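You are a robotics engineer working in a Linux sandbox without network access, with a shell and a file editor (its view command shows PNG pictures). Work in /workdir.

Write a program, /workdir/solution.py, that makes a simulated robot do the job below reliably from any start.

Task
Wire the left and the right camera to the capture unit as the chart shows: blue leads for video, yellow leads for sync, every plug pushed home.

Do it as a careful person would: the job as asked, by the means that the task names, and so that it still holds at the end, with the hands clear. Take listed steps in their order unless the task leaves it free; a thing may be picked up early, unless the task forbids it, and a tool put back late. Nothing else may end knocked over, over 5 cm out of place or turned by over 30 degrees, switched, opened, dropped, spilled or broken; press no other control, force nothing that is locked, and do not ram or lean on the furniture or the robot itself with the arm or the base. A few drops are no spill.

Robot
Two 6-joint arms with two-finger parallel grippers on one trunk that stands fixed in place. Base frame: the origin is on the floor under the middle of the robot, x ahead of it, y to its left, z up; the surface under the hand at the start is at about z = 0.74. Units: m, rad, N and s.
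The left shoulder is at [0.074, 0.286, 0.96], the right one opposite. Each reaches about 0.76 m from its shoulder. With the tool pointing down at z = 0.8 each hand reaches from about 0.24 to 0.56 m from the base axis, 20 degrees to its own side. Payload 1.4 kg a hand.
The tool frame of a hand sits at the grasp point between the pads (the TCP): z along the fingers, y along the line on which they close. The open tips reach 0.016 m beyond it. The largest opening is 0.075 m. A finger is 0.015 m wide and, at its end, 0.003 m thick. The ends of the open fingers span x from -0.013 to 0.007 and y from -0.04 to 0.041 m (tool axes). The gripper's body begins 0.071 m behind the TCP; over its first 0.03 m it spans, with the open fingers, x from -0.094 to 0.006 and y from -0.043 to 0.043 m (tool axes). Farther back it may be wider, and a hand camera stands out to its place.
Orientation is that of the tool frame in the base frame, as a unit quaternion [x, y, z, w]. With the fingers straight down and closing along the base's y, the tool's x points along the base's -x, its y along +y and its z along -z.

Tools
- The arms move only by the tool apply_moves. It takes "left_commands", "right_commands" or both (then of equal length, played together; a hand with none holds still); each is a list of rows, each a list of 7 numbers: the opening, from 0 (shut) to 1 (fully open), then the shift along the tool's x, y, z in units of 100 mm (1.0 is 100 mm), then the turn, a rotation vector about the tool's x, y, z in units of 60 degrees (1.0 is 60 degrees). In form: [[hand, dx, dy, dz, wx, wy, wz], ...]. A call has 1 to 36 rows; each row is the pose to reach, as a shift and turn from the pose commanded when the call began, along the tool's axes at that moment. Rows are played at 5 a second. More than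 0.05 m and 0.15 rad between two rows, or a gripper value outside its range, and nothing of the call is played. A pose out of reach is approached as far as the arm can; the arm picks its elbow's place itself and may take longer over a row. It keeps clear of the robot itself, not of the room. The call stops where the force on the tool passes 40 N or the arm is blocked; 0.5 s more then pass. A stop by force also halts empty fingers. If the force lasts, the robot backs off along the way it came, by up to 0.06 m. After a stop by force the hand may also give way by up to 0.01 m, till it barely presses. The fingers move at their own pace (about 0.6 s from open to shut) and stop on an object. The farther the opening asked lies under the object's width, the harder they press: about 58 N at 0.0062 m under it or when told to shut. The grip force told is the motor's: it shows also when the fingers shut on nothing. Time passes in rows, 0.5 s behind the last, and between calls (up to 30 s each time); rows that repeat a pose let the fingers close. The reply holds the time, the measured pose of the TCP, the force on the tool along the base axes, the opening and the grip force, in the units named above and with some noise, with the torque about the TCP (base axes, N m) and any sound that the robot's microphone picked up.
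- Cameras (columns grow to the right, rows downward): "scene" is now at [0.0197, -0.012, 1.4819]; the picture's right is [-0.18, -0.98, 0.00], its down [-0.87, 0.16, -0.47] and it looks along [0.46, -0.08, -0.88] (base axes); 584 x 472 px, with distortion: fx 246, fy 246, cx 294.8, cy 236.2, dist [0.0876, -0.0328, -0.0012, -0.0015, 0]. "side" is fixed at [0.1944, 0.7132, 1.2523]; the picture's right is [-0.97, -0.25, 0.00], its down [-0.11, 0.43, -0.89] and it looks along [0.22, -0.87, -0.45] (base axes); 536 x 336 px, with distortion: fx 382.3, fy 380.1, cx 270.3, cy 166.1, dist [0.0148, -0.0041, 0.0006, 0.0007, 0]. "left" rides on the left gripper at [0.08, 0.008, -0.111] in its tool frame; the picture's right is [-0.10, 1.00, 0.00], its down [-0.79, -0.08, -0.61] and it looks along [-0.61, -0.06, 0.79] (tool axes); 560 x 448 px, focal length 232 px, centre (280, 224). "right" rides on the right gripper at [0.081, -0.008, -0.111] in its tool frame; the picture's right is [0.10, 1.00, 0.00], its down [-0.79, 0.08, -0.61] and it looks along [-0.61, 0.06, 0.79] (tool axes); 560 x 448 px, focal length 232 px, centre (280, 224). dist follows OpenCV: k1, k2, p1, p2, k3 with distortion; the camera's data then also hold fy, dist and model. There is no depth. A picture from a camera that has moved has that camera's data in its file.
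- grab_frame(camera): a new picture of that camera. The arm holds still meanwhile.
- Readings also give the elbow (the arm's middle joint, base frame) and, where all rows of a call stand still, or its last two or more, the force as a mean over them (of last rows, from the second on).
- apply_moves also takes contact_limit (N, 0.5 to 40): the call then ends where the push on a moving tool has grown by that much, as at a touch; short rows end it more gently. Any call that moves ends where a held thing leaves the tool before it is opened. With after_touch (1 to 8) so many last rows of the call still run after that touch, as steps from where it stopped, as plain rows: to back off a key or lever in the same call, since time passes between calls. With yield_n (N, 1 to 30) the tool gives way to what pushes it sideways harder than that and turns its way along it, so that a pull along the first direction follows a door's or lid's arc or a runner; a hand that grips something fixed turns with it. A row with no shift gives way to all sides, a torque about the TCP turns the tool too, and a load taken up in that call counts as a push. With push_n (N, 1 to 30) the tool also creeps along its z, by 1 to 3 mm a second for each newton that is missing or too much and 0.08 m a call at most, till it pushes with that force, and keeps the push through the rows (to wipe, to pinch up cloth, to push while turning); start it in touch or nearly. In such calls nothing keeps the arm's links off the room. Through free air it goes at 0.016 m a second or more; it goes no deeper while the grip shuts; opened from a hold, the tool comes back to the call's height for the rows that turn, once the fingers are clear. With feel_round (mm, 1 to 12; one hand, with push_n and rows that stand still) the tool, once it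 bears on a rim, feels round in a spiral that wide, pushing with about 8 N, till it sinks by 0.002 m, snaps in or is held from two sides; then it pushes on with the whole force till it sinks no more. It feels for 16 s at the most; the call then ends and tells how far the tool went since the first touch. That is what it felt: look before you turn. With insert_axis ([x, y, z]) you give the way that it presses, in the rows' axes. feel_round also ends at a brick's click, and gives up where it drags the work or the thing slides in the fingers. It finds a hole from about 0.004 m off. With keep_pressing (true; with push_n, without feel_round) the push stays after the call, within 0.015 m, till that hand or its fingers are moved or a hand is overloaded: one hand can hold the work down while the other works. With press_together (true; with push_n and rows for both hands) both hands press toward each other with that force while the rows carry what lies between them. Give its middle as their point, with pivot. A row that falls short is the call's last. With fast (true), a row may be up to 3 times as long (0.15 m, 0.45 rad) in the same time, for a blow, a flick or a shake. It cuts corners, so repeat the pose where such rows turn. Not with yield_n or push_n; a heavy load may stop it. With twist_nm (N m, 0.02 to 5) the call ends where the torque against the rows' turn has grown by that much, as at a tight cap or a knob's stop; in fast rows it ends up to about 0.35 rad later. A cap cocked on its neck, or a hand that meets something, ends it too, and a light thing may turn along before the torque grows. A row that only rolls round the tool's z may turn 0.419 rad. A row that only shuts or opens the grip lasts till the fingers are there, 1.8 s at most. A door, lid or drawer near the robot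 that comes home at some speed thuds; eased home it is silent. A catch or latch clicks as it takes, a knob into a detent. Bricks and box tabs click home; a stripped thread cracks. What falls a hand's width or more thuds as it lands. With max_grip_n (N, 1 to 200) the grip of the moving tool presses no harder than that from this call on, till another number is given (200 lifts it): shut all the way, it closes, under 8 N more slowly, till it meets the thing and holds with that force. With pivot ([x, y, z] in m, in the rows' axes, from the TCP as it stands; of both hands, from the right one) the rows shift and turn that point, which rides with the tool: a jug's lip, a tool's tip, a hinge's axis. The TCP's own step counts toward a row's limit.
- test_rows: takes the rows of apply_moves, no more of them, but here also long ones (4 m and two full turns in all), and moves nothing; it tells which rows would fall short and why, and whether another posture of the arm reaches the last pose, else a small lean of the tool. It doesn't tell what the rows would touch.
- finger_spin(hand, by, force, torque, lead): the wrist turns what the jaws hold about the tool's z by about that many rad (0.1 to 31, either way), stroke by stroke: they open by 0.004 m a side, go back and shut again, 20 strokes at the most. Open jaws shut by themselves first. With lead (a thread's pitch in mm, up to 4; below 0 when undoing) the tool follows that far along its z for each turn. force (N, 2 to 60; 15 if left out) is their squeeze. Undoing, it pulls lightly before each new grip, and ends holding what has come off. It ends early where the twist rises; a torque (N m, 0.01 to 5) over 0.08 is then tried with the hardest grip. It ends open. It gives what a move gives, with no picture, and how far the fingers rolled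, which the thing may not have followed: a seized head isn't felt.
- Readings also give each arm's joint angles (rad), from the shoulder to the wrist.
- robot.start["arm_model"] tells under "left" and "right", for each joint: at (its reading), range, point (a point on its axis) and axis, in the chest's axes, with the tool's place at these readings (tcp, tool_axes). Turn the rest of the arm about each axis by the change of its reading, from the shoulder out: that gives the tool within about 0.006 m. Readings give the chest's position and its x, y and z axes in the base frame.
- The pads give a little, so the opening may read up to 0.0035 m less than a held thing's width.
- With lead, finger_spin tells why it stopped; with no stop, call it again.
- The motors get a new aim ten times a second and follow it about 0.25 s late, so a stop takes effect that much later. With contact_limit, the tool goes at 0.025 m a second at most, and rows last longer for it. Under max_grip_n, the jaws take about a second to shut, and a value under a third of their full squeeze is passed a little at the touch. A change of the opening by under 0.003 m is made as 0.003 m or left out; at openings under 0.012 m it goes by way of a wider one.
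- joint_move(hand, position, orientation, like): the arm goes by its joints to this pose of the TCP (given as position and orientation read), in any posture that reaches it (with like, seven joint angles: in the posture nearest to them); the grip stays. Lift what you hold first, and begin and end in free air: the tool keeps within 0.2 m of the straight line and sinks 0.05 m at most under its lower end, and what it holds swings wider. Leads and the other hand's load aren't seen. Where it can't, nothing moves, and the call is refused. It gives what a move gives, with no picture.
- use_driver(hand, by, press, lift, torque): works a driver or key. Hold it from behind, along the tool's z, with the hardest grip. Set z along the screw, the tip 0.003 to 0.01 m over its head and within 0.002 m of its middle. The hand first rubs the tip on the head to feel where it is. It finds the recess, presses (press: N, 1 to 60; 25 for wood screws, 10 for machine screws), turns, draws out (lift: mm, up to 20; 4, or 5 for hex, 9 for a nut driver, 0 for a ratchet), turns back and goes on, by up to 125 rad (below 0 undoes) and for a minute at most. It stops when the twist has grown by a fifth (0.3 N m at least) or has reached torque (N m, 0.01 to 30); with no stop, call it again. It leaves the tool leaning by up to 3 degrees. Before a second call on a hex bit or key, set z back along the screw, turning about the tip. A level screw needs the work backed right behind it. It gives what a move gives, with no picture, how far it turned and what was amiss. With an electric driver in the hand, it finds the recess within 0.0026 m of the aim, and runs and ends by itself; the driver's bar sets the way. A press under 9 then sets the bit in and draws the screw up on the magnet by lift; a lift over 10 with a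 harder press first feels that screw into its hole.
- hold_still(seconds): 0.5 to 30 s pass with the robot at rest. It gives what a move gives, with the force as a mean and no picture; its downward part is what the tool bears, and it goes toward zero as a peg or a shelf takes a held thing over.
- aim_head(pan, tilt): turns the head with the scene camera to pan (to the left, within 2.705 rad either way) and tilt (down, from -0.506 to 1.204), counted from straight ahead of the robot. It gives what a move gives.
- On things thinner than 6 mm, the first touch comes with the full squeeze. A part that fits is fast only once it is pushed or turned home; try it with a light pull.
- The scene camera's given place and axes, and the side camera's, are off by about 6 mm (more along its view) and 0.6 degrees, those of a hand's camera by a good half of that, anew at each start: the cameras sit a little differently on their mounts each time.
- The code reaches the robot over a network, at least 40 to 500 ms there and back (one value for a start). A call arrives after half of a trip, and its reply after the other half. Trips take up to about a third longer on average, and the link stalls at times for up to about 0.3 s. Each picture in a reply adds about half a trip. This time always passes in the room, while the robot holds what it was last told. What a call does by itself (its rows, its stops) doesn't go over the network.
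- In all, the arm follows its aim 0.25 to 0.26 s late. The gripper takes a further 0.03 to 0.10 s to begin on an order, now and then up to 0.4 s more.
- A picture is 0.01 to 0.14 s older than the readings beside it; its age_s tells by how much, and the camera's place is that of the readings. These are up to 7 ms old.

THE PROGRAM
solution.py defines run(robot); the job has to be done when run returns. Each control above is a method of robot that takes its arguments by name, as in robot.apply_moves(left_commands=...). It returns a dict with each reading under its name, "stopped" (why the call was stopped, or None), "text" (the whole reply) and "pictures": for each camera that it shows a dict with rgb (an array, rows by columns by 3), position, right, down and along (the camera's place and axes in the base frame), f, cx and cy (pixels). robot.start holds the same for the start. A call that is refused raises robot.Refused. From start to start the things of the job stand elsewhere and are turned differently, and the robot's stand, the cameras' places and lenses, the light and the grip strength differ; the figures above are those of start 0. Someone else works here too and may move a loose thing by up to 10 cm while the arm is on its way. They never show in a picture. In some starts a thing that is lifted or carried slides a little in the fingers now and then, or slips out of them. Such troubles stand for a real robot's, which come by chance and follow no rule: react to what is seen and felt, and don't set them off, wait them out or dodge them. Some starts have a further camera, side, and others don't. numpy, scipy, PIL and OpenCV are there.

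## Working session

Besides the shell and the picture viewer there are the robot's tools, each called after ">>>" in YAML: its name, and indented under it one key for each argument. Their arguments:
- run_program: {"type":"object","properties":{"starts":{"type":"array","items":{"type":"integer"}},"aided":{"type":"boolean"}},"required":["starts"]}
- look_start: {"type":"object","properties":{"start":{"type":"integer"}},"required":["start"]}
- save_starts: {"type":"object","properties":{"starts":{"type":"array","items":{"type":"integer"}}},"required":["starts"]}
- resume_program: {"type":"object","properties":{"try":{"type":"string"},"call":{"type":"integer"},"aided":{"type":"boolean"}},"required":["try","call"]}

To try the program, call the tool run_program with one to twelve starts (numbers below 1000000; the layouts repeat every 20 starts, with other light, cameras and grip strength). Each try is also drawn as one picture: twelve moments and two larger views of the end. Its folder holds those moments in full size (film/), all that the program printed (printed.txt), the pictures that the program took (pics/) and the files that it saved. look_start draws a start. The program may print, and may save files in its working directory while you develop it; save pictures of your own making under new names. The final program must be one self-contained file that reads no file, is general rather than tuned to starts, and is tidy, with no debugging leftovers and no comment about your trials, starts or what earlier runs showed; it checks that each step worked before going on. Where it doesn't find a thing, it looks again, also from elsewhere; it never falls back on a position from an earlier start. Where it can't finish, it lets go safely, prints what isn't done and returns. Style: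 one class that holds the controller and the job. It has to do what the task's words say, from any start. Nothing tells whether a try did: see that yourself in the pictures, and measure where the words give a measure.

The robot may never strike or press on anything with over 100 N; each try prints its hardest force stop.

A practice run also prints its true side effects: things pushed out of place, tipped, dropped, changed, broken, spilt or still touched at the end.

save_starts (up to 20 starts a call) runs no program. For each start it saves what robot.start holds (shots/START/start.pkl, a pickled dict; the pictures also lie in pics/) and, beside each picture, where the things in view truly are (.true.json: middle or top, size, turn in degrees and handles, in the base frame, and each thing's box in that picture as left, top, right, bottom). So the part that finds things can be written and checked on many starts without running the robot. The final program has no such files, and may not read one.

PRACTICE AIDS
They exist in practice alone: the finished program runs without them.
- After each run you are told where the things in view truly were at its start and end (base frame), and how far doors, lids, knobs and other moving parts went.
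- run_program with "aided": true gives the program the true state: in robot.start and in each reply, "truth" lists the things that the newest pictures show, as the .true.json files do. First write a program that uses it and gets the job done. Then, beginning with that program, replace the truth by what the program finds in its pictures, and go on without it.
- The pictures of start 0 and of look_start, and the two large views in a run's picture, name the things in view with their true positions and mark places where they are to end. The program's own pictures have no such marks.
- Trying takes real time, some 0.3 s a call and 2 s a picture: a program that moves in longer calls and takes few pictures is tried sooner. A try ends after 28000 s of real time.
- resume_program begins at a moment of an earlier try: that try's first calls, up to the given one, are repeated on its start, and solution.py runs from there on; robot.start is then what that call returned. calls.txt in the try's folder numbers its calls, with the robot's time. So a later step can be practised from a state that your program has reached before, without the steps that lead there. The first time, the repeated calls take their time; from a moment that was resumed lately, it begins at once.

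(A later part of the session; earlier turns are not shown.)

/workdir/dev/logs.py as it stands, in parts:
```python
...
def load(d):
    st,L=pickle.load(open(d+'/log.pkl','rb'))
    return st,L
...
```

>>> run_program:
  starts: [1000,1001,1002,1003,1004,1005,1006,1007,1008,1009]

```text
start 1000: the program ran to its end; ended at 826 s after 367 calls; force stops 0; side effects: none; picture: runs/030_start1000/film.png
truly, at the start (base frame, m): video lead middle [0.243, -0.04, 0.743]; video plug middle [0.263, 0.208, 0.747], turned -5.0 degrees; video plug middle [0.222, -0.288, 0.747], turned 175.0 degrees; sync lead middle [0.395, -0.036, 0.743]; sync plug middle [0.367, 0.223, 0.747], turned 4.0 degrees; sync plug middle [0.423, -0.295, 0.747], turned -175.0 degrees; video lead middle [0.325, -0.03, 0.743]; video plug middle [0.333, 0.219, 0.747], turned -2.0 degrees; video plug middle [0.316, -0.278, 0.747], turned 178.0 degrees; sync lead middle [0.401, -0.11, 0.746]; sync plug middle [0.411, 0.151, 0.747], turned 177.0 degrees; sync plug middle [0.401, -0.371, 0.747], turned 1.0 degrees
truly, at the end (base frame, m): video lead middle [0.356, -0.202, 0.772]; video plug middle [0.472, -0.084, 0.795], turned -90.0 degrees; video plug middle [0.472, -0.332, 0.8], turned -90.0 degrees; sync lead middle [0.354, -0.014, 0.766]; sync plug middle [0.473, 0.112, 0.8], turned -90.0 degrees; sync plug middle [0.473, -0.136, 0.795], turned -90.0 degrees; video lead middle [0.351, 0.062, 0.768]; video plug middle [0.473, 0.148, 0.8], turned -90.0 degrees; video plug middle [0.472, -0.032, 0.795], turned -90.0 degrees; sync lead middle [0.371, -0.219, 0.775]; sync plug middle [0.473, -0.188, 0.795], turned 90.0 degrees; sync plug middle [0.473, -0.368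, 0.8], turned 90.0 degrees
Setback: the plug has slid in the fingers

start 1001: the program ran to its end; ended at 861 s after 348 calls; force stops 0; side effects: none; picture: runs/030_start1001/film.png
truly, at the start (base frame, m): video lead middle [0.241, 0.099, 0.743]; video plug middle [0.233, 0.348, 0.747], turned 2.0 degrees; video plug middle [0.249, -0.149, 0.747], turned -178.0 degrees; sync lead middle [0.298, 0.073, 0.743]; sync plug middle [0.294, 0.334, 0.747], turned 1.0 degrees; sync plug middle [0.302, -0.188, 0.747], turned -179.0 degrees; video lead middle [0.444, 0.109, 0.743]; video plug middle [0.435, 0.357, 0.747], turned 3.0 degrees; video plug middle [0.45, -0.139, 0.747], turned -178.0 degrees; sync lead middle [0.392, 0.003, 0.743]; sync plug middle [0.394, 0.263, 0.747], turned 8.0 degrees; sync plug middle [0.361, -0.256, 0.747], turned 173.0 degrees
truly, at the end (base frame, m): video lead middle [0.357, -0.055, 0.768]; video plug middle [0.473, 0.066, 0.795], turned -90.0 degrees; video plug middle [0.472, -0.182, 0.799], turned -90.0 degrees; sync lead middle [0.351, 0.143, 0.767]; sync plug middle [0.473, 0.262, 0.8], turned -90.0 degrees; sync plug middle [0.473, 0.014, 0.795], turned -90.0 degrees; video lead middle [0.381, 0.154, 0.774]; video plug middle [0.473, 0.298, 0.8], turned -90.0 degrees; video plug middle [0.473, 0.118, 0.795], turned -90.0 degrees; sync lead middle [0.375, -0.078, 0.766]; sync plug middle [0.473, -0.038, 0.795], turned -91.0 degrees; sync plug middle [0.473, -0.218, 0.8], turned -90.0 degrees

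start 1002: the program ran to its end; ended at 724 s after 309 calls; force stops 0; side effects: none; picture: runs/030_start1002/film.png
truly, at the start (base frame, m): video lead middle [0.232, 0.036, 0.743]; video plug middle [0.234, 0.285, 0.747], turned -1.0 degrees; video plug middle [0.229, -0.212, 0.747], turned 179.0 degrees; sync lead middle [0.427, 0.208, 0.748]; sync plug middle [0.422, 0.469, 0.747], turned 5.0 degrees; sync plug middle [0.405, -0.052, 0.747], turned 178.0 degrees; video lead middle [0.342, 0.139, 0.743]; video plug middle [0.342, 0.387, 0.747], turned -3.0 degrees; video plug middle [0.344, -0.109, 0.747], turned -180.0 degrees; sync lead middle [0.443, 0.042, 0.743]; sync plug middle [0.35, 0.281, 0.747], turned 32.0 degrees; sync plug middle [0.499, -0.21, 0.747], turned -163.0 degrees
truly, at the end (base frame, m): video lead middle [0.357, -0.005, 0.77]; video plug middle [0.472, 0.116, 0.795], turned -90.0 degrees; video plug middle [0.472, -0.132, 0.8], turned -90.0 degrees; sync lead middle [0.35, 0.186, 0.768]; sync plug middle [0.473, 0.312, 0.8], turned -93.0 degrees; sync plug middle [0.473, 0.064, 0.795], turned 89.0 degrees; video lead middle [0.379, 0.204, 0.781]; video plug middle [0.473, 0.348, 0.8], turned -90.0 degrees; video plug middle [0.473, 0.168, 0.795], turned -90.0 degrees; sync lead middle [0.373, -0.028, 0.769]; sync plug middle [0.473, 0.012, 0.795], turned -91.0 degrees; sync plug middle [0.473, -0.168, 0.8], turned -90.0 degrees

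start 1003: the program ran to its end; ended at 870 s after 365 calls; force stops 0; side effects: none; picture: runs/030_start1003/film.png
truly, at the start (base frame, m): video lead middle [0.224, -0.095, 0.743]; video plug middle [0.229, 0.154, 0.747], turned -1.0 degrees; video plug middle [0.22, -0.343, 0.747], turned 179.0 degrees; sync lead middle [0.296, -0.171, 0.743]; sync plug middle [0.318, 0.088, 0.747], turned 6.0 degrees; sync plug middle [0.233, -0.423, 0.747], turned 165.0 degrees; video lead middle [0.388, -0.021, 0.744]; video plug middle [0.432, 0.223, 0.747], turned -5.0 degrees; video plug middle [0.33, -0.262, 0.747], turned 169.0 degrees; sync lead middle [0.4, -0.007, 0.744]; sync plug middle [0.383, 0.254, 0.747], turned -174.0 degrees; sync plug middle [0.413, -0.267, 0.747], turned 3.0 degrees
truly, at the end (base frame, m): video lead middle [0.356, -0.203, 0.774]; video plug middle [0.472, -0.084, 0.795], turned -90.0 degrees; video plug middle [0.472, -0.332, 0.8], turned -90.0 degrees; sync lead middle [0.343, -0.274, 0.769]; sync plug middle [0.473, -0.188, 0.795], turned -90.0 degrees; sync plug middle [0.473, -0.368, 0.8], turned -90.0 degrees; video lead middle [0.352, 0.059, 0.767]; video plug middle [0.472, 0.148, 0.8], turned -90.0 degrees; video plug middle [0.472, -0.032, 0.795], turned -90.0 degrees; sync lead middle [0.349, -0.01, 0.772]; sync plug middle [0.473, 0.112, 0.8], turned 90.0 degrees; sync plug middle [0.473, -0.136, 0.795], turned 90.0 degrees

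start 1004: the program ran to its end; ended at 813 s after 371 calls; force stops 0; side effects: none; picture: runs/030_start1004/film.png
truly, at the start (base frame, m): video lead middle [0.284, -0.131, 0.744]; video plug middle [0.247, 0.112, 0.747], turned 4.0 degrees; video plug middle [0.329, -0.374, 0.747], turned -170.0 degrees; sync lead middle [0.283, -0.14, 0.743]; sync plug middle [0.308, 0.12, 0.747], turned -1.0 degrees; sync plug middle [0.252, -0.4, 0.747], turned 174.0 degrees; video lead middle [0.339, 0.116, 0.743]; video plug middle [0.331, 0.364, 0.747], turned 2.0 degrees; video plug middle [0.353, -0.133, 0.747], turned -174.0 degrees; sync lead middle [0.367, -0.002, 0.743]; sync plug middle [0.406, 0.256, 0.747], turned -9.0 degrees; sync plug middle [0.327, -0.26, 0.747], turned 171.0 degrees
truly, at the end (base frame, m): video lead middle [0.365, -0.096, 0.769]; video plug middle [0.473, 0.016, 0.795], turned -90.0 degrees; video plug middle [0.472, -0.232, 0.8], turned -90.0 degrees; sync lead middle [0.375, -0.122, 0.769]; sync plug middle [0.473, -0.088, 0.795], turned -91.0 degrees; sync plug middle [0.473, -0.268, 0.8], turned -90.0 degrees; video lead middle [0.379, 0.104, 0.772]; video plug middle [0.472, 0.247, 0.799], turned -87.0 degrees; video plug middle [0.472, 0.067, 0.795], turned -89.0 degrees; sync lead middle [0.356, 0.069, 0.767]; sync plug middle [0.473, 0.212, 0.8], turned -90.0 degrees; sync plug middle [0.473, -0.036, 0.795], turned -90.0 degrees

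start 1005: the program ran to its end; ended at 787 s after 327 calls; force stops 0; side effects: none; picture: runs/030_start1005/film.png
truly, at the start (base frame, m): video lead middle [0.294, 0.138, 0.743]; video plug middle [0.304, 0.386, 0.747], turned -2.0 degrees; video plug middle [0.285, -0.111, 0.747], turned 178.0 degrees; sync lead middle [0.453, 0.162, 0.744]; sync plug middle [0.388, 0.414, 0.747], turned 12.0 degrees; sync plug middle [0.51, -0.092, 0.747], turned -169.0 degrees; video lead middle [0.418, 0.029, 0.744]; video plug middle [0.479, 0.266, 0.748], turned -25.0 degrees; video plug middle [0.409, -0.219, 0.747], turned -178.0 degrees; sync lead middle [0.494, 0.194, 0.743]; sync plug middle [0.511, 0.447, 0.747], turned 13.0 degrees; sync plug middle [0.44, -0.057, 0.747], turned 175.0 degrees
truly, at the end (base frame, m): video lead middle [0.4, 0.265, 0.769]; video plug middle [0.523, 0.348, 0.8], turned -90.0 degrees; video plug middle [0.523, 0.168, 0.795], turned -90.0 degrees; sync lead middle [0.434, -0.009, 0.775]; sync plug middle [0.523, 0.012, 0.795], turned 89.0 degrees; sync plug middle [0.523, -0.168, 0.8], turned 89.0 degrees; video lead middle [0.411, -0.005, 0.764]; video plug middle [0.523, 0.116, 0.795], turned -90.0 degrees; video plug middle [0.522, -0.132, 0.8], turned -90.0 degrees; sync lead middle [0.431, 0.141, 0.774]; sync plug middle [0.523, 0.312, 0.8], turned -89.0 degrees; sync plug middle [0.523, 0.063, 0.795], turned -88.0 degrees
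Setback: the left arm's move fell short: stopped in row 6 (left hand): the held thing left the tool
Setback: the plug has slid in the fingers

start 1006: the program ran to its end; ended at 759 s after 314 calls; force stops 0; side effects: none; picture: runs/030_start1006/film.png
truly, at the start (base frame, m): video lead middle [0.395, 0.055, 0.743]; video plug middle [0.343, 0.296, 0.747], turned 8.0 degrees; video plug middle [0.426, -0.187, 0.749], turned 178.0 degrees; sync lead middle [0.288, -0.043, 0.743]; sync plug middle [0.311, 0.217, 0.747], turned -5.0 degrees; sync plug middle [0.265, -0.303, 0.747], turned 175.0 degrees; video lead middle [0.404, -0.102, 0.744]; video plug middle [0.456, 0.141, 0.747], turned -12.0 degrees; video plug middle [0.354, -0.345, 0.747], turned 169.0 degrees; sync lead middle [0.436, -0.04, 0.745]; sync plug middle [0.408, 0.217, 0.747], turned 5.0 degrees; sync plug middle [0.429, -0.298, 0.747], turned 173.0 degrees
truly, at the end (base frame, m): video lead middle [0.363, 0.078, 0.769]; video plug middle [0.473, 0.198, 0.8], turned -90.0 degrees; video plug middle [0.472, 0.018, 0.795], turned -90.0 degrees; sync lead middle [0.346, -0.217, 0.767]; sync plug middle [0.473, -0.138, 0.795], turned -89.0 degrees; sync plug middle [0.473, -0.318, 0.8], turned -90.0 degrees; video lead middle [0.366, -0.136, 0.77]; video plug middle [0.472, -0.034, 0.795], turned -90.0 degrees; video plug middle [0.472, -0.282, 0.8], turned -90.0 degrees; sync lead middle [0.357, 0.068, 0.77]; sync plug middle [0.473, 0.162, 0.8], turned -90.0 degrees; sync plug middle [0.473, -0.086, 0.795], turned -90.0 degrees
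Setback: the plug has slid in the fingers

start 1007: the program ran to its end; ended at 730 s after 296 calls; force stops 0; side effects: none; picture: runs/030_start1007/film.png
truly, at the start (base frame, m): video lead middle [0.334, -0.065, 0.744]; video plug middle [0.271, 0.173, 0.747], turned 6.0 degrees; video plug middle [0.384, -0.303, 0.747], turned -179.0 degrees; sync lead middle [0.346, -0.039, 0.743]; sync plug middle [0.349, 0.22, 0.747], turned 4.0 degrees; sync plug middle [0.315, -0.295, 0.747], turned 177.0 degrees; video lead middle [0.396, 0.031, 0.743]; video plug middle [0.392, 0.28, 0.747], turned 1.0 degrees; video plug middle [0.398, -0.217, 0.747], turned -179.0 degrees; sync lead middle [0.497, -0.059, 0.743]; sync plug middle [0.503, 0.202, 0.747], turned -1.0 degrees; sync plug middle [0.491, -0.32, 0.747], turned 179.0 degrees
truly, at the end (base frame, m): video lead middle [0.408, -0.054, 0.769]; video plug middle [0.523, 0.066, 0.795], turned -90.0 degrees; video plug middle [0.523, -0.182, 0.8], turned -90.0 degrees; sync lead middle [0.4, 0.143, 0.769]; sync plug middle [0.523, 0.262, 0.8], turned -90.0 degrees; sync plug middle [0.523, 0.014, 0.795], turned -90.0 degrees; video lead middle [0.416, 0.176, 0.766]; video plug middle [0.522, 0.298, 0.8], turned -90.0 degrees; video plug middle [0.523, 0.118, 0.795], turned -90.0 degrees; sync lead middle [0.44, -0.056, 0.777]; sync plug middle [0.523, -0.038, 0.795], turned -91.0 degrees; sync plug middle [0.523, -0.218, 0.8], turned -91.0 degrees

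start 1008: the program ran to its end; ended at 803 s after 351 calls; force stops 0; side effects: none; picture: runs/030_start1008/film.png
truly, at the start (base frame, m): video lead middle [0.29, 0.163, 0.743]; video plug middle [0.304, 0.411, 0.747], turned -3.0 degrees; video plug middle [0.276, -0.085, 0.747], turned 177.0 degrees; sync lead middle [0.333, 0.014, 0.743]; sync plug middle [0.351, 0.274, 0.747], turned -4.0 degrees; sync plug middle [0.313, -0.247, 0.747], turned 176.0 degrees; video lead middle [0.386, -0.068, 0.743]; video plug middle [0.376, 0.18, 0.747], turned 2.0 degrees; video plug middle [0.394, -0.317, 0.747], turned -178.0 degrees; sync lead middle [0.488, 0.053, 0.743]; sync plug middle [0.492, 0.314, 0.747], turned -1.0 degrees; sync plug middle [0.483, -0.207, 0.747], turned 179.0 degrees
truly, at the end (base frame, m): video lead middle [0.399, 0.22, 0.77]; video plug middle [0.523, 0.298, 0.8], turned -90.0 degrees; video plug middle [0.522, 0.118, 0.795], turned -90.0 degrees; sync lead middle [0.401, 0.143, 0.768]; sync plug middle [0.523, 0.262, 0.8], turned -90.0 degrees; sync plug middle [0.523, 0.014, 0.795], turned -90.0 degrees; video lead middle [0.407, -0.058, 0.772]; video plug middle [0.523, 0.066, 0.795], turned -90.0 degrees; video plug middle [0.522, -0.182, 0.8], turned -90.0 degrees; sync lead middle [0.395, -0.132, 0.767]; sync plug middle [0.523, -0.038, 0.795], turned -90.0 degrees; sync plug middle [0.523, -0.218, 0.8], turned -90.0 degrees
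Setback: the plug has slid in the fingers

start 1009: the program ran to its end; ended at 899 s after 357 calls; force stops 0; side effects: none; picture: runs/030_start1009/film.png
truly, at the start (base frame, m): video lead middle [0.303, 0.078, 0.746]; video plug middle [0.332, 0.323, 0.747], turned -5.0 degrees; video plug middle [0.258, -0.165, 0.747], turned 164.0 degrees; sync lead middle [0.32, -0.063, 0.744]; sync plug middle [0.288, 0.195, 0.747], turned 12.0 degrees; sync plug middle [0.345, -0.322, 0.747], turned -173.0 degrees; video lead middle [0.395, -0.147, 0.744]; video plug middle [0.327, 0.092, 0.747], turned 16.0 degrees; video plug middle [0.458, -0.387, 0.747], turned -165.0 degrees; sync lead middle [0.399, -0.046, 0.743]; sync plug middle [0.416, 0.214, 0.747], turned -4.0 degrees; sync plug middle [0.381, -0.305, 0.747], turned 180.0 degrees
truly, at the end (base frame, m): video lead middle [0.352, 0.142, 0.767]; video plug middle [0.472, 0.248, 0.799], turned -90.0 degrees; video plug middle [0.473, 0.068, 0.795], turned -90.0 degrees; sync lead middle [0.355, 0.111, 0.77]; sync plug middle [0.473, 0.212, 0.8], turned -90.0 degrees; sync plug middle [0.473, -0.036, 0.795], turned -90.0 degrees; video lead middle [0.359, -0.106, 0.767]; video plug middle [0.472, 0.016, 0.795], turned -90.0 degrees; video plug middle [0.472, -0.232, 0.8], turned -90.0 degrees; sync lead middle [0.345, -0.18, 0.766]; sync plug middle [0.473, -0.088, 0.795], turned -90.0 degrees; sync plug middle [0.473, -0.268, 0.8], turned -90.0 degrees
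```

```bash
cd /workdir; ls runs/030_start1004/film; ls runs/030_start1004/pics | grep png | tail -6; cat runs/030_start1004/printed.txt; tail -5 runs/030_start1004/calls.txt | cut -c1-200; python - <<'EOF'
import cv2,glob,numpy as np
fs=sorted(glob.glob('/workdir/runs/030_start1004/pics/*.png'))[-4:]
ims=[cv2.resize(cv2.imread(f),None,fx=1.4,fy=1.4,interpolation=cv2.INTER_CUBIC) for f in fs]
cv2.imwrite('/workdir/view/a.png',np.vstack([np.hstack(ims[:2]),np.hstack(ims[2:])]))
EOF
```

```text
00_0s.png
01_30s.png
02_63s.png
03_99s.png
04_138s.png
05_177s.png
06_225s.png
07_288s.png
08_371s.png
09_517s.png
10_650s.png
11_813s.png
396_left.png
401_left.png
410_left.png
412_left.png
414_right.png
416_right.png
367 795.8 s grab_frame
368 799.2 s apply_moves
369 799.3 s grab_frame
370 809.7 s apply_moves
371 812.8 s apply_moves
```

View /workdir/runs/030_start1004/film.png

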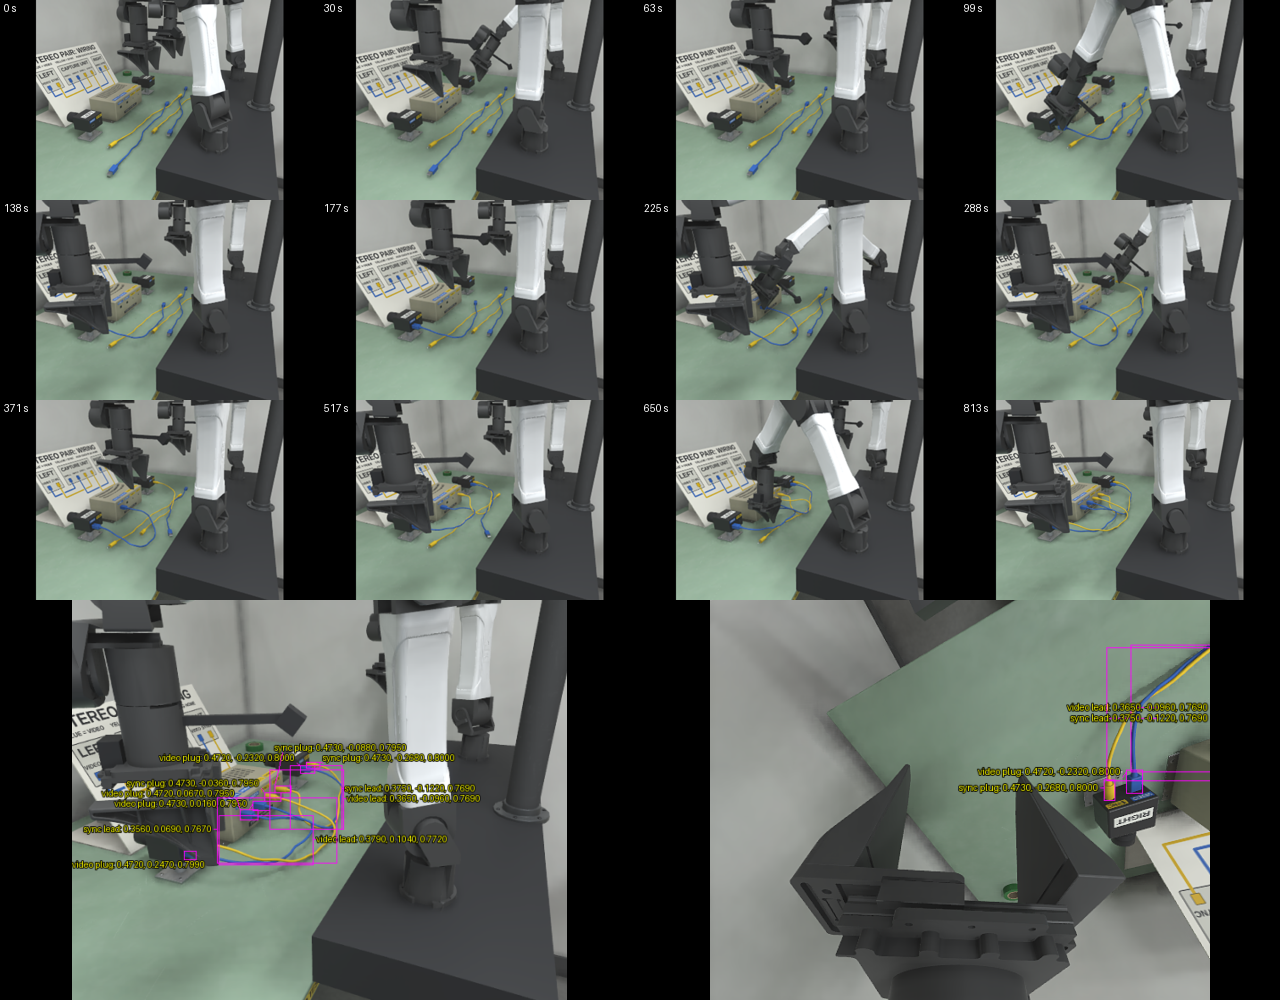

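View /workdir/view/a.png

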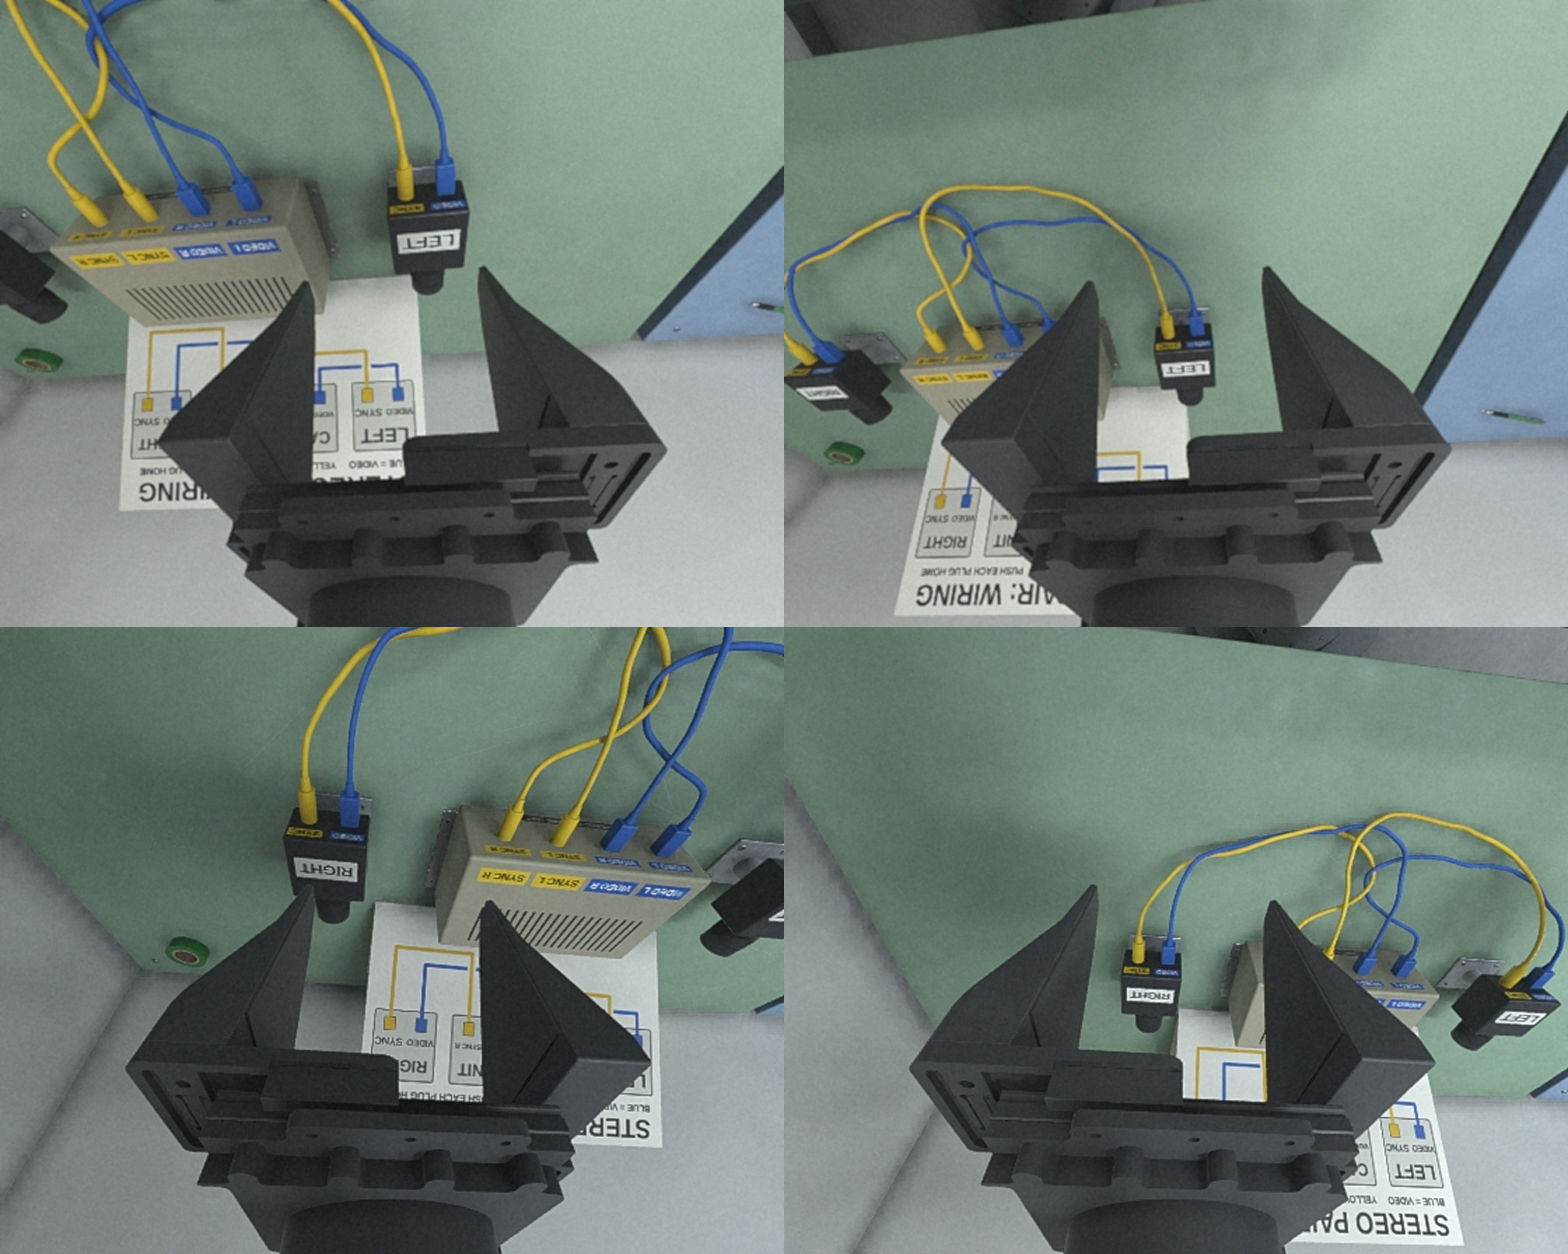

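>>> run_program:
  starts: [1010,1011,1012,1013,1014,1015,1016,1017,1018,1019]

```text
start 1010: the program ran to its end; ended at 788 s after 336 calls; force stops 0; side effects: none; picture: runs/031_start1010/film.png
truly, at the start (base frame, m): video lead middle [0.398, 0.004, 0.743]; video plug middle [0.423, 0.251, 0.747], turned -6.0 degrees; video plug middle [0.373, -0.243, 0.747], turned 174.0 degrees; sync lead middle [0.333, 0.076, 0.743]; sync plug middle [0.356, 0.336, 0.747], turned -5.0 degrees; sync plug middle [0.309, -0.184, 0.747], turned 175.0 degrees; video lead middle [0.486, -0.047, 0.743]; video plug middle [0.51, 0.201, 0.747], turned -6.0 degrees; video plug middle [0.46, -0.294, 0.747], turned 174.0 degrees; sync lead middle [0.466, 0.05, 0.743]; sync plug middle [0.518, 0.306, 0.747], turned -11.0 degrees; sync plug middle [0.414, -0.205, 0.747], turned 169.0 degrees
truly, at the end (base frame, m): video lead middle [0.4, 0.265, 0.768]; video plug middle [0.523, 0.348, 0.8], turned -90.0 degrees; video plug middle [0.523, 0.168, 0.795], turned -90.0 degrees; sync lead middle [0.4, 0.191, 0.769]; sync plug middle [0.523, 0.312, 0.8], turned -90.0 degrees; video lead middle [0.41, -0.002, 0.767]; video plug middle [0.523, 0.116, 0.795], turned -90.0 degrees; video plug middle [0.522, -0.132, 0.8], turned -90.0 degrees; sync lead middle [0.395, -0.079, 0.766]; sync plug middle [0.523, 0.012, 0.795], turned -90.0 degrees; sync plug middle [0.523, -0.168, 0.8], turned -90.0 degrees

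start 1011: the program ran to its end; ended at 1147 s after 453 calls; force stops 1, the hardest at 40 N; side effects: none; picture: runs/031_start1011/film.png
truly, at the start (base frame, m): video lead middle [0.233, -0.178, 0.743]; video plug middle [0.223, 0.07, 0.747], turned 2.0 degrees; video plug middle [0.244, -0.426, 0.747], turned -178.0 degrees; sync lead middle [0.393, -0.031, 0.743]; sync plug middle [0.418, 0.228, 0.747], turned 1.0 degrees; sync plug middle [0.369, -0.292, 0.747], turned 175.0 degrees; video lead middle [0.426, -0.183, 0.743]; video plug middle [0.477, 0.059, 0.747], turned -8.0 degrees; video plug middle [0.362, -0.421, 0.747], turned 169.0 degrees; sync lead middle [0.391, -0.036, 0.745]; sync plug middle [0.357, 0.222, 0.747], turned 3.0 degrees; sync plug middle [0.438, -0.293, 0.748], turned -171.0 degrees
truly, at the end (base frame, m): video lead middle [0.35, 0.066, 0.768]; video plug middle [0.473, 0.148, 0.8], turned -90.0 degrees; video plug middle [0.472, -0.032, 0.795], turned -90.0 degrees; sync lead middle [0.353, -0.022, 0.767]; sync plug middle [0.473, 0.112, 0.8], turned -90.0 degrees; sync plug middle [0.473, -0.136, 0.795], turned -90.0 degrees; video lead middle [0.358, -0.212, 0.767]; video plug middle [0.472, -0.084, 0.795], turned -90.0 degrees; video plug middle [0.472, -0.332, 0.8], turned -90.0 degrees; sync lead middle [0.359, -0.247, 0.768]; sync plug middle [0.473, -0.188, 0.795], turned -90.0 degrees; sync plug middle [0.473, -0.368, 0.8], turned -90.0 degrees
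Setback: the fingers did not close on the plug as they should
Setback: the fingers did not close on the plug as they should

start 1012: the program ran to its end; ended at 1079 s after 431 calls; force stops 0; side effects: none; picture: runs/031_start1012/film.png
truly, at the start (base frame, m): video lead middle [0.242, -0.055, 0.743]; video plug middle [0.246, 0.193, 0.747], turned -1.0 degrees; video plug middle [0.239, -0.304, 0.747], turned 179.0 degrees; sync lead middle [0.341, 0.084, 0.743]; sync plug middle [0.328, 0.345, 0.747], turned 4.0 degrees; sync plug middle [0.336, -0.176, 0.747], turned 177.0 degrees; video lead middle [0.464, 0.067, 0.743]; video plug middle [0.488, 0.314, 0.747], turned -6.0 degrees; video plug middle [0.439, -0.18, 0.747], turned 174.0 degrees; sync lead middle [0.395, -0.053, 0.743]; sync plug middle [0.429, 0.206, 0.747], turned -8.0 degrees; sync plug middle [0.359, -0.311, 0.747], turned 173.0 degrees
truly, at the end (base frame, m): video lead middle [0.35, 0.166, 0.769]; video plug middle [0.473, 0.248, 0.8], turned -90.0 degrees; video plug middle [0.473, 0.068, 0.795], turned -90.0 degrees; sync lead middle [0.354, 0.077, 0.765]; sync plug middle [0.473, 0.212, 0.8], turned -90.0 degrees; sync plug middle [0.473, -0.036, 0.795], turned -90.0 degrees; video lead middle [0.358, -0.107, 0.77]; video plug middle [0.473, 0.016, 0.795], turned -90.0 degrees; video plug middle [0.472, -0.232, 0.8], turned -90.0 degrees; sync lead middle [0.359, -0.143, 0.765]; sync plug middle [0.473, -0.088, 0.795], turned -90.0 degrees; sync plug middle [0.473, -0.268, 0.8], turned -90.0 degrees
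Setback: the fingers do not land beside the plug
Setback: the fingers do not land beside the plug
Setback: the fingers do not land beside the plug

start 1013: the program ran to its end; ended at 872 s after 349 calls; force stops 0; side effects: none; picture: runs/031_start1013/film.png
truly, at the start (base frame, m): video lead middle [0.238, -0.053, 0.743]; video plug middle [0.259, 0.194, 0.747], turned -5.0 degrees; video plug middle [0.216, -0.301, 0.747], turned 175.0 degrees; sync lead middle [0.307, 0.009, 0.743]; sync plug middle [0.297, 0.27, 0.747], turned 2.0 degrees; sync plug middle [0.317, -0.251, 0.747], turned -178.0 degrees; video lead middle [0.408, -0.089, 0.743]; video plug middle [0.36, 0.154, 0.747], turned 11.0 degrees; video plug middle [0.456, -0.333, 0.747], turned -169.0 degrees; sync lead middle [0.407, 0.068, 0.743]; sync plug middle [0.352, 0.324, 0.747], turned 12.0 degrees; sync plug middle [0.46, -0.187, 0.747], turned -168.0 degrees
truly, at the end (base frame, m): video lead middle [0.35, 0.216, 0.769]; video plug middle [0.473, 0.298, 0.8], turned -90.0 degrees; video plug middle [0.473, 0.118, 0.795], turned -90.0 degrees; sync lead middle [0.344, -0.124, 0.769]; sync plug middle [0.473, -0.038, 0.795], turned -90.0 degrees; sync plug middle [0.473, -0.218, 0.8], turned -90.0 degrees; video lead middle [0.359, -0.057, 0.767]; video plug middle [0.473, 0.066, 0.795], turned -90.0 degrees; video plug middle [0.472, -0.182, 0.8], turned -90.0 degrees; sync lead middle [0.353, 0.137, 0.766]; sync plug middle [0.473, 0.262, 0.8], turned -90.0 degrees; sync plug middle [0.473, 0.014, 0.795], turned -90.0 degrees

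start 1014: the program ran to its end; ended at 715 s after 264 calls; force stops 0; side effects: none; picture: runs/031_start1014/film.png
truly, at the start (base frame, m): video lead middle [0.304, 0.058, 0.743]; video plug middle [0.283, 0.306, 0.747], turned 5.0 degrees; video plug middle [0.325, -0.19, 0.747], turned -175.0 degrees; sync lead middle [0.458, 0.082, 0.745]; sync plug middle [0.441, 0.336, 0.747], turned -9.0 degrees; sync plug middle [0.464, -0.173, 0.747], turned 168.0 degrees; video lead middle [0.439, 0.088, 0.743]; video plug middle [0.49, 0.332, 0.747], turned -11.0 degrees; video plug middle [0.39, -0.156, 0.747], turned 169.0 degrees; sync lead middle [0.511, -0.11, 0.743]; sync plug middle [0.475, 0.148, 0.747], turned 8.0 degrees; sync plug middle [0.547, -0.369, 0.747], turned -172.0 degrees
truly, at the end (base frame, m): video lead middle [0.407, -0.105, 0.768]; video plug middle [0.522, -0.232, 0.8], turned -90.0 degrees; sync lead middle [0.404, 0.082, 0.766]; sync plug middle [0.523, 0.212, 0.8], turned -90.0 degrees; sync plug middle [0.523, -0.036, 0.795], turned -90.0 degrees; video lead middle [0.401, 0.16, 0.768]; video plug middle [0.523, 0.248, 0.8], turned -90.0 degrees; video plug middle [0.523, 0.068, 0.795], turned -90.0 degrees; sync lead middle [0.409, -0.144, 0.766]; sync plug middle [0.523, -0.088, 0.795], turned -91.0 degrees; sync plug middle [0.523, -0.268, 0.8], turned -90.0 degrees

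start 1015: the program ran to its end; ended at 744 s after 311 calls; force stops 0; side effects: none; picture: runs/031_start1015/film.png
truly, at the start (base frame, m): video lead middle [0.344, 0.015, 0.744]; video plug middle [0.38, 0.261, 0.747], turned -4.0 degrees; video plug middle [0.301, -0.23, 0.747], turned 173.0 degrees; sync lead middle [0.329, -0.005, 0.743]; sync plug middle [0.323, 0.255, 0.747], turned -2.0 degrees; sync plug middle [0.334, -0.265, 0.747], turned 178.0 degrees; video lead middle [0.43, -0.228, 0.743]; video plug middle [0.486, 0.014, 0.747], turned -13.0 degrees; video plug middle [0.372, -0.47, 0.747], turned 167.0 degrees; sync lead middle [0.442, -0.004, 0.743]; sync plug middle [0.484, 0.25, 0.747], turned -7.0 degrees; sync plug middle [0.334, -0.233, 0.755], turned 139.0 degrees
truly, at the end (base frame, m): video lead middle [0.399, 0.065, 0.769]; video plug middle [0.523, 0.148, 0.8], turned -90.0 degrees; video plug middle [0.522, -0.032, 0.795], turned -90.0 degrees; sync lead middle [0.393, -0.275, 0.768]; sync plug middle [0.523, -0.188, 0.795], turned -90.0 degrees; sync plug middle [0.523, -0.368, 0.8], turned -90.0 degrees; video lead middle [0.41, -0.207, 0.767]; video plug middle [0.522, -0.084, 0.795], turned -90.0 degrees; video plug middle [0.522, -0.332, 0.8], turned -90.0 degrees; sync lead middle [0.402, -0.013, 0.766]; sync plug middle [0.523, 0.112, 0.8], turned -90.0 degrees; sync plug middle [0.523, -0.136, 0.795], turned -90.0 degrees

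start 1016: the program ran to its end; ended at 753 s after 307 calls; force stops 0; side effects: none; picture: runs/031_start1016/film.png
truly, at the start (base frame, m): video lead middle [0.292, -0.057, 0.743]; video plug middle [0.312, 0.191, 0.747], turned -5.0 degrees; video plug middle [0.271, -0.304, 0.747], turned 175.0 degrees; sync lead middle [0.383, -0.158, 0.743]; sync plug middle [0.375, 0.103, 0.747], turned 2.0 degrees; sync plug middle [0.391, -0.419, 0.747], turned -178.0 degrees; video lead middle [0.403, 0.031, 0.743]; video plug middle [0.405, 0.28, 0.747], turned -1.0 degrees; video plug middle [0.409, -0.217, 0.747], turned -176.0 degrees; sync lead middle [0.472, 0.073, 0.743]; sync plug middle [0.479, 0.334, 0.747], turned -2.0 degrees; sync plug middle [0.463, -0.188, 0.747], turned 178.0 degrees
truly, at the end (base frame, m): video lead middle [0.405, -0.155, 0.773]; video plug middle [0.522, -0.034, 0.795], turned -90.0 degrees; video plug middle [0.522, -0.282, 0.8], turned -90.0 degrees; sync lead middle [0.394, -0.225, 0.768]; sync plug middle [0.523, -0.138, 0.795], turned -90.0 degrees; sync plug middle [0.523, -0.318, 0.8], turned -90.0 degrees; video lead middle [0.403, 0.103, 0.769]; video plug middle [0.523, 0.198, 0.8], turned -90.0 degrees; video plug middle [0.522, 0.018, 0.795], turned -90.0 degrees; sync lead middle [0.402, 0.037, 0.766]; sync plug middle [0.523, 0.162, 0.8], turned -90.0 degrees; sync plug middle [0.523, -0.086, 0.795], turned -90.0 degrees

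start 1017: the program ran to its end; ended at 779 s after 284 calls; force stops 0; side effects: none; picture: runs/031_start1017/film.png
truly, at the start (base frame, m): video lead middle [0.266, -0.094, 0.743]; video plug middle [0.261, 0.154, 0.747], turned 1.0 degrees; video plug middle [0.271, -0.343, 0.747], turned -179.0 degrees; sync lead middle [0.451, -0.07, 0.743]; sync plug middle [0.389, 0.183, 0.747], turned 13.0 degrees; sync plug middle [0.506, -0.325, 0.747], turned -173.0 degrees; video lead middle [0.484, -0.129, 0.745]; video plug middle [0.525, 0.114, 0.747], turned 1.0 degrees; video plug middle [0.4, -0.361, 0.747], turned 158.0 degrees; sync lead middle [0.465, -0.036, 0.744]; sync plug middle [0.447, 0.215, 0.747], turned 23.0 degrees; sync plug middle [0.461, -0.288, 0.747], turned -166.0 degrees
truly, at the end (base frame, m): video lead middle [0.4, 0.066, 0.769]; video plug middle [0.523, 0.148, 0.8], turned -90.0 degrees; video plug middle [0.523, -0.032, 0.795], turned -90.0 degrees; sync lead middle [0.397, -0.25, 0.772]; sync plug middle [0.523, -0.188, 0.795], turned -90.0 degrees; sync plug middle [0.523, -0.368, 0.8], turned 90.0 degrees; video lead middle [0.409, -0.215, 0.772]; video plug middle [0.522, -0.084, 0.795], turned -90.0 degrees; video plug middle [0.522, -0.332, 0.8], turned -90.0 degrees; sync lead middle [0.402, -0.014, 0.766]; sync plug middle [0.523, 0.112, 0.8], turned -90.0 degrees; sync plug middle [0.523, -0.136, 0.795], turned -90.0 degrees

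start 1018: the program ran to its end; ended at 900 s after 349 calls; force stops 0; side effects: none; picture: runs/031_start1018/film.png
truly, at the start (base frame, m): video lead middle [0.357, 0.044, 0.744]; video plug middle [0.344, 0.288, 0.747], turned 14.0 degrees; video plug middle [0.295, -0.19, 0.748], turned 154.0 degrees; sync lead middle [0.301, 0.021, 0.743]; sync plug middle [0.267, 0.278, 0.747], turned 1.0 degrees; sync plug middle [0.353, -0.234, 0.747], turned -171.0 degrees; video lead middle [0.479, 0.086, 0.743]; video plug middle [0.461, 0.334, 0.747], turned 4.0 degrees; video plug middle [0.495, -0.162, 0.747], turned -176.0 degrees; sync lead middle [0.421, 0.041, 0.743]; sync plug middle [0.422, 0.302, 0.747], turned 0.0 degrees; sync plug middle [0.419, -0.22, 0.747], turned 180.0 degrees
truly, at the end (base frame, m): video lead middle [0.41, -0.13, 0.773]; video plug middle [0.522, 0.016, 0.795], turned -90.0 degrees; video plug middle [0.522, -0.232, 0.8], turned -90.0 degrees; sync lead middle [0.396, -0.156, 0.767]; sync plug middle [0.522, -0.088, 0.795], turned -90.0 degrees; sync plug middle [0.523, -0.268, 0.8], turned -90.0 degrees; video lead middle [0.401, 0.159, 0.768]; video plug middle [0.522, 0.248, 0.8], turned -90.0 degrees; video plug middle [0.523, 0.068, 0.795], turned -90.0 degrees; sync lead middle [0.4, 0.087, 0.771]; sync plug middle [0.523, 0.212, 0.8], turned -90.0 degrees; sync plug middle [0.523, -0.036, 0.795], turned -90.0 degrees

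start 1019: the program ran to its end; ended at 879 s after 372 calls; force stops 0; side effects: none; picture: runs/031_start1019/film.png
truly, at the start (base frame, m): video lead middle [0.231, 0.068, 0.743]; video plug middle [0.249, 0.316, 0.747], turned -4.0 degrees; video plug middle [0.213, -0.18, 0.747], turned 176.0 degrees; sync lead middle [0.416, 0.203, 0.743]; sync plug middle [0.391, 0.462, 0.747], turned 1.0 degrees; sync plug middle [0.49, -0.045, 0.747], turned -155.0 degrees; video lead middle [0.401, -0.033, 0.743]; video plug middle [0.431, 0.213, 0.747], turned -14.0 degrees; video plug middle [0.386, -0.28, 0.747], turned 177.0 degrees; sync lead middle [0.377, 0.122, 0.743]; sync plug middle [0.345, 0.381, 0.747], turned 7.0 degrees; sync plug middle [0.414, -0.136, 0.747], turned -168.0 degrees
truly, at the end (base frame, m): video lead middle [0.388, 0.192, 0.785]; video plug middle [0.473, 0.348, 0.8], turned -89.0 degrees; video plug middle [0.473, 0.168, 0.795], turned -90.0 degrees; sync lead middle [0.354, 0.18, 0.765]; sync plug middle [0.473, 0.312, 0.8], turned -90.0 degrees; sync plug middle [0.473, 0.064, 0.795], turned -90.0 degrees; video lead middle [0.361, -0.023, 0.768]; video plug middle [0.473, 0.116, 0.795], turned -90.0 degrees; video plug middle [0.472, -0.133, 0.8], turned -89.0 degrees; sync lead middle [0.364, -0.034, 0.769]; sync plug middle [0.473, 0.012, 0.795], turned -91.0 degrees; sync plug middle [0.473, -0.168, 0.8], turned -90.0 degrees
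Setback: a video plug lay on its side
```

```bash
cd /workdir; python - <<'EOF'
import cv2,glob,numpy as np
rows=[]
for s in (1010,1014):
    fs=sorted(glob.glob(f'/workdir/runs/031_start{s}/pics/*.png'))[-4:]
    print(fs)
    ims=[cv2.resize(cv2.imread(f)[:300],None,fx=1.4,fy=1.4,interpolation=cv2.INTER_CUBIC) for f in (fs[0],fs[2])]
    for im in ims: cv2.putText(im,str(s),(8,30),0,1,(0,0,255),2)
    rows.append(np.hstack(ims))
cv2.imwrite('/workdir/view/a.png',np.vstack(rows))
EOF
cat runs/031_start1011/printed.txt; grep -v "apply_moves$\|grab_frame$" runs/031_start1011/calls.txt | cut -c1-250; ls runs/031_start1011
```

```text
['/workdir/runs/031_start1010/pics/373_left.png', '/workdir/runs/031_start1010/pics/376_left.png', '/workdir/runs/031_start1010/pics/378_right.png', '/workdir/runs/031_start1010/pics/380_right.png']
['/workdir/runs/031_start1014/pics/300_right.png', '/workdir/runs/031_start1014/pics/302_right.png', '/workdir/runs/031_start1014/pics/304_left.png', '/workdir/runs/031_start1014/pics/306_left.png']
Setback: the fingers did not close on the plug as they should
Setback: the fingers did not close on the plug as they should
1 0.9 s joint_move
2 1.9 s joint_move
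69 171.9 s joint_move
70 172.9 s joint_move
calls.txt
film
film.png
pics
printed.txt
solution.py
```

View /workdir/view/a.png

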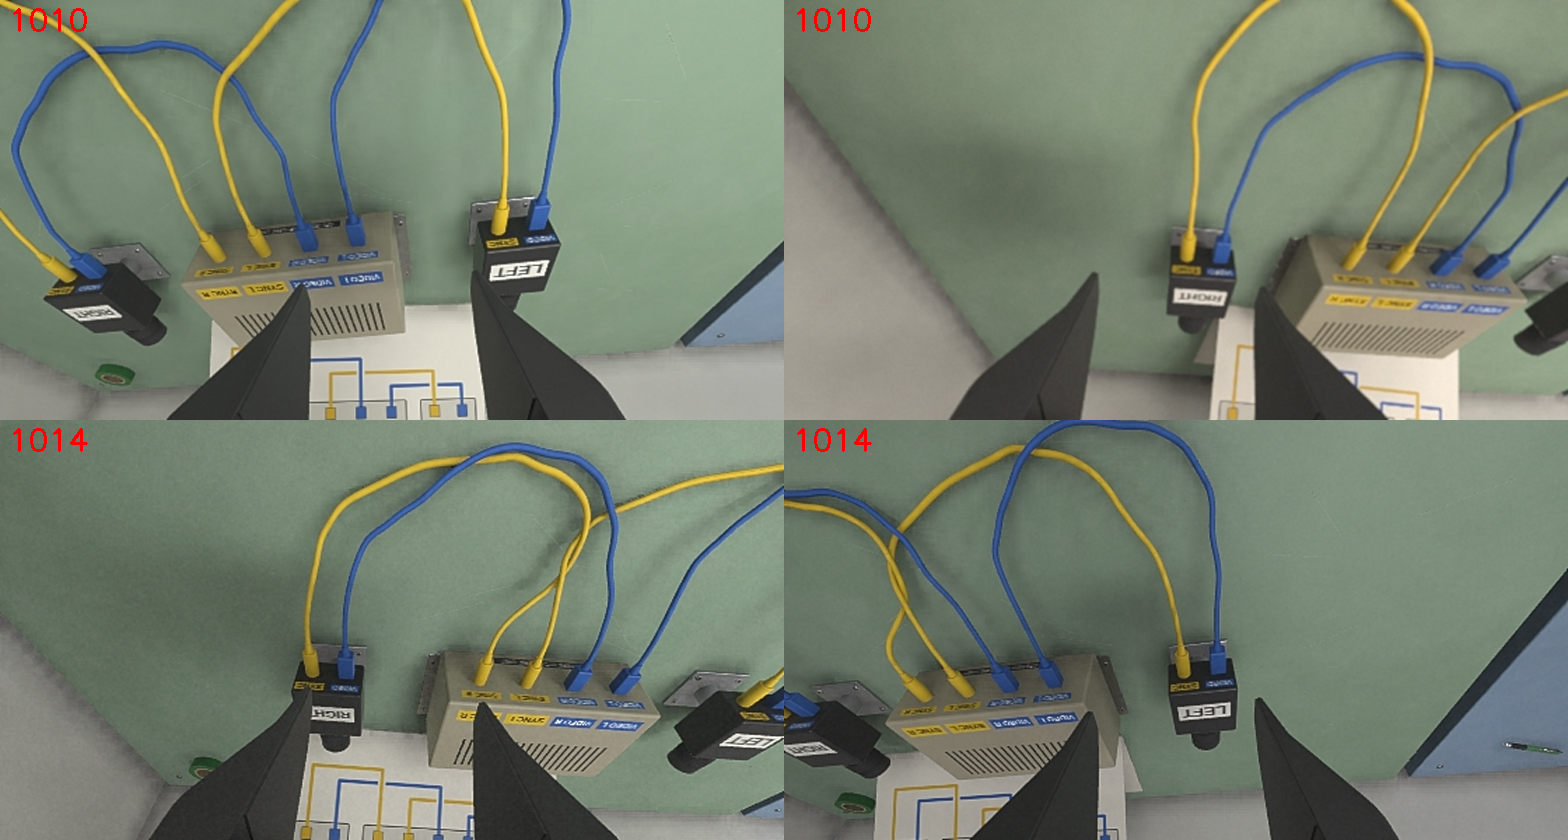

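```bash
cd /workdir && sed -n 48,82p runs/031_start1011/calls.txt | tr '\n' ';'; echo; ls runs/031_start1011/pics | grep png | sed -n 14,42p | tr '\n' ' '; ls runs/031_start1011/film
```

```text
48 118.2 s apply_moves;49 120.4 s apply_moves;50 123.8 s apply_moves;51 124.8 s apply_moves;52 126.4 s apply_moves;53 128.6 s apply_moves;54 132.0 s apply_moves;55 132.2 s grab_frame;56 135.8 s apply_moves;57 136.1 s grab_frame;58 140.3 s apply_moves;59 140.6 s grab_frame;60 144.2 s apply_moves;61 144.5 s grab_frame;62 157.1 s apply_moves;63 162.1 s apply_moves;64 164.7 s apply_moves;65 165.0 s grab_frame;66 168.6 s apply_moves;67 168.9 s grab_frame;68 170.9 s apply_moves;69 171.9 s joint_move;70 172.9 s joint_move;71 174.3 s apply_moves;72 175.9 s apply_moves;73 177.4 s apply_moves;74 179.0 s apply_moves;75 180.6 s apply_moves;76 182.6 s apply_moves;77 183.6 s apply_moves;78 185.0 s apply_moves;79 187.2 s apply_moves;80 192.0 s apply_moves;81 192.3 s grab_frame;82 195.9 s apply_moves;
033_right.png 040_right.png 043_right.png 048_right.png 051_right.png 054_right.png 061_right.png 072_right.png 074_right.png 077_left.png 079_left.png 084_left.png 087_left.png 103_left.png 105_left.png 107_right.png 110_right.png 115_right.png 118_right.png 130_right.png 132_right.png 135_left.png 137_left.png 142_left.png 144_left.png 148_left.png 151_left.png 153_left.png 157_left.png 00_0s.png
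01_46s.png
02_85s.png
03_125s.png
04_192s.png
05_245s.png
06_358s.png
07_444s.png
08_618s.png
09_871s.png
10_980s.png
11_1147s.png
```

```bash
cd /workdir && python - <<'EOF'
import cv2,glob,numpy as np,json
d='/workdir/runs/031_start1011/pics/'
fs=['084_left','087_left','103_left','105_left']
for f in fs:
    j=json.load(open(d+f+'.json')); print(f,j['position'],j['along'])
ims=[cv2.resize(cv2.imread(d+f+'.png'),None,fx=1.4,fy=1.4,interpolation=cv2.INTER_CUBIC) for f in fs]
cv2.imwrite('/workdir/view/a.png',np.vstack([np.hstack(ims[:2]),np.hstack(ims[2:])]))
EOF
```

```text
084_left [0.4046, -0.0592, 0.8767] [0.5033, 0.6118, -0.6102]
087_left [0.4089, -0.0647, 0.8577] [0.4907, 0.6385, -0.5928]
103_left [0.3, 0.2054, 1.0627] [0.8094, -0.06, -0.5843]
105_left [0.2054, 0.2472, 1.0957] [0.6292, -0.0586, -0.775]
```

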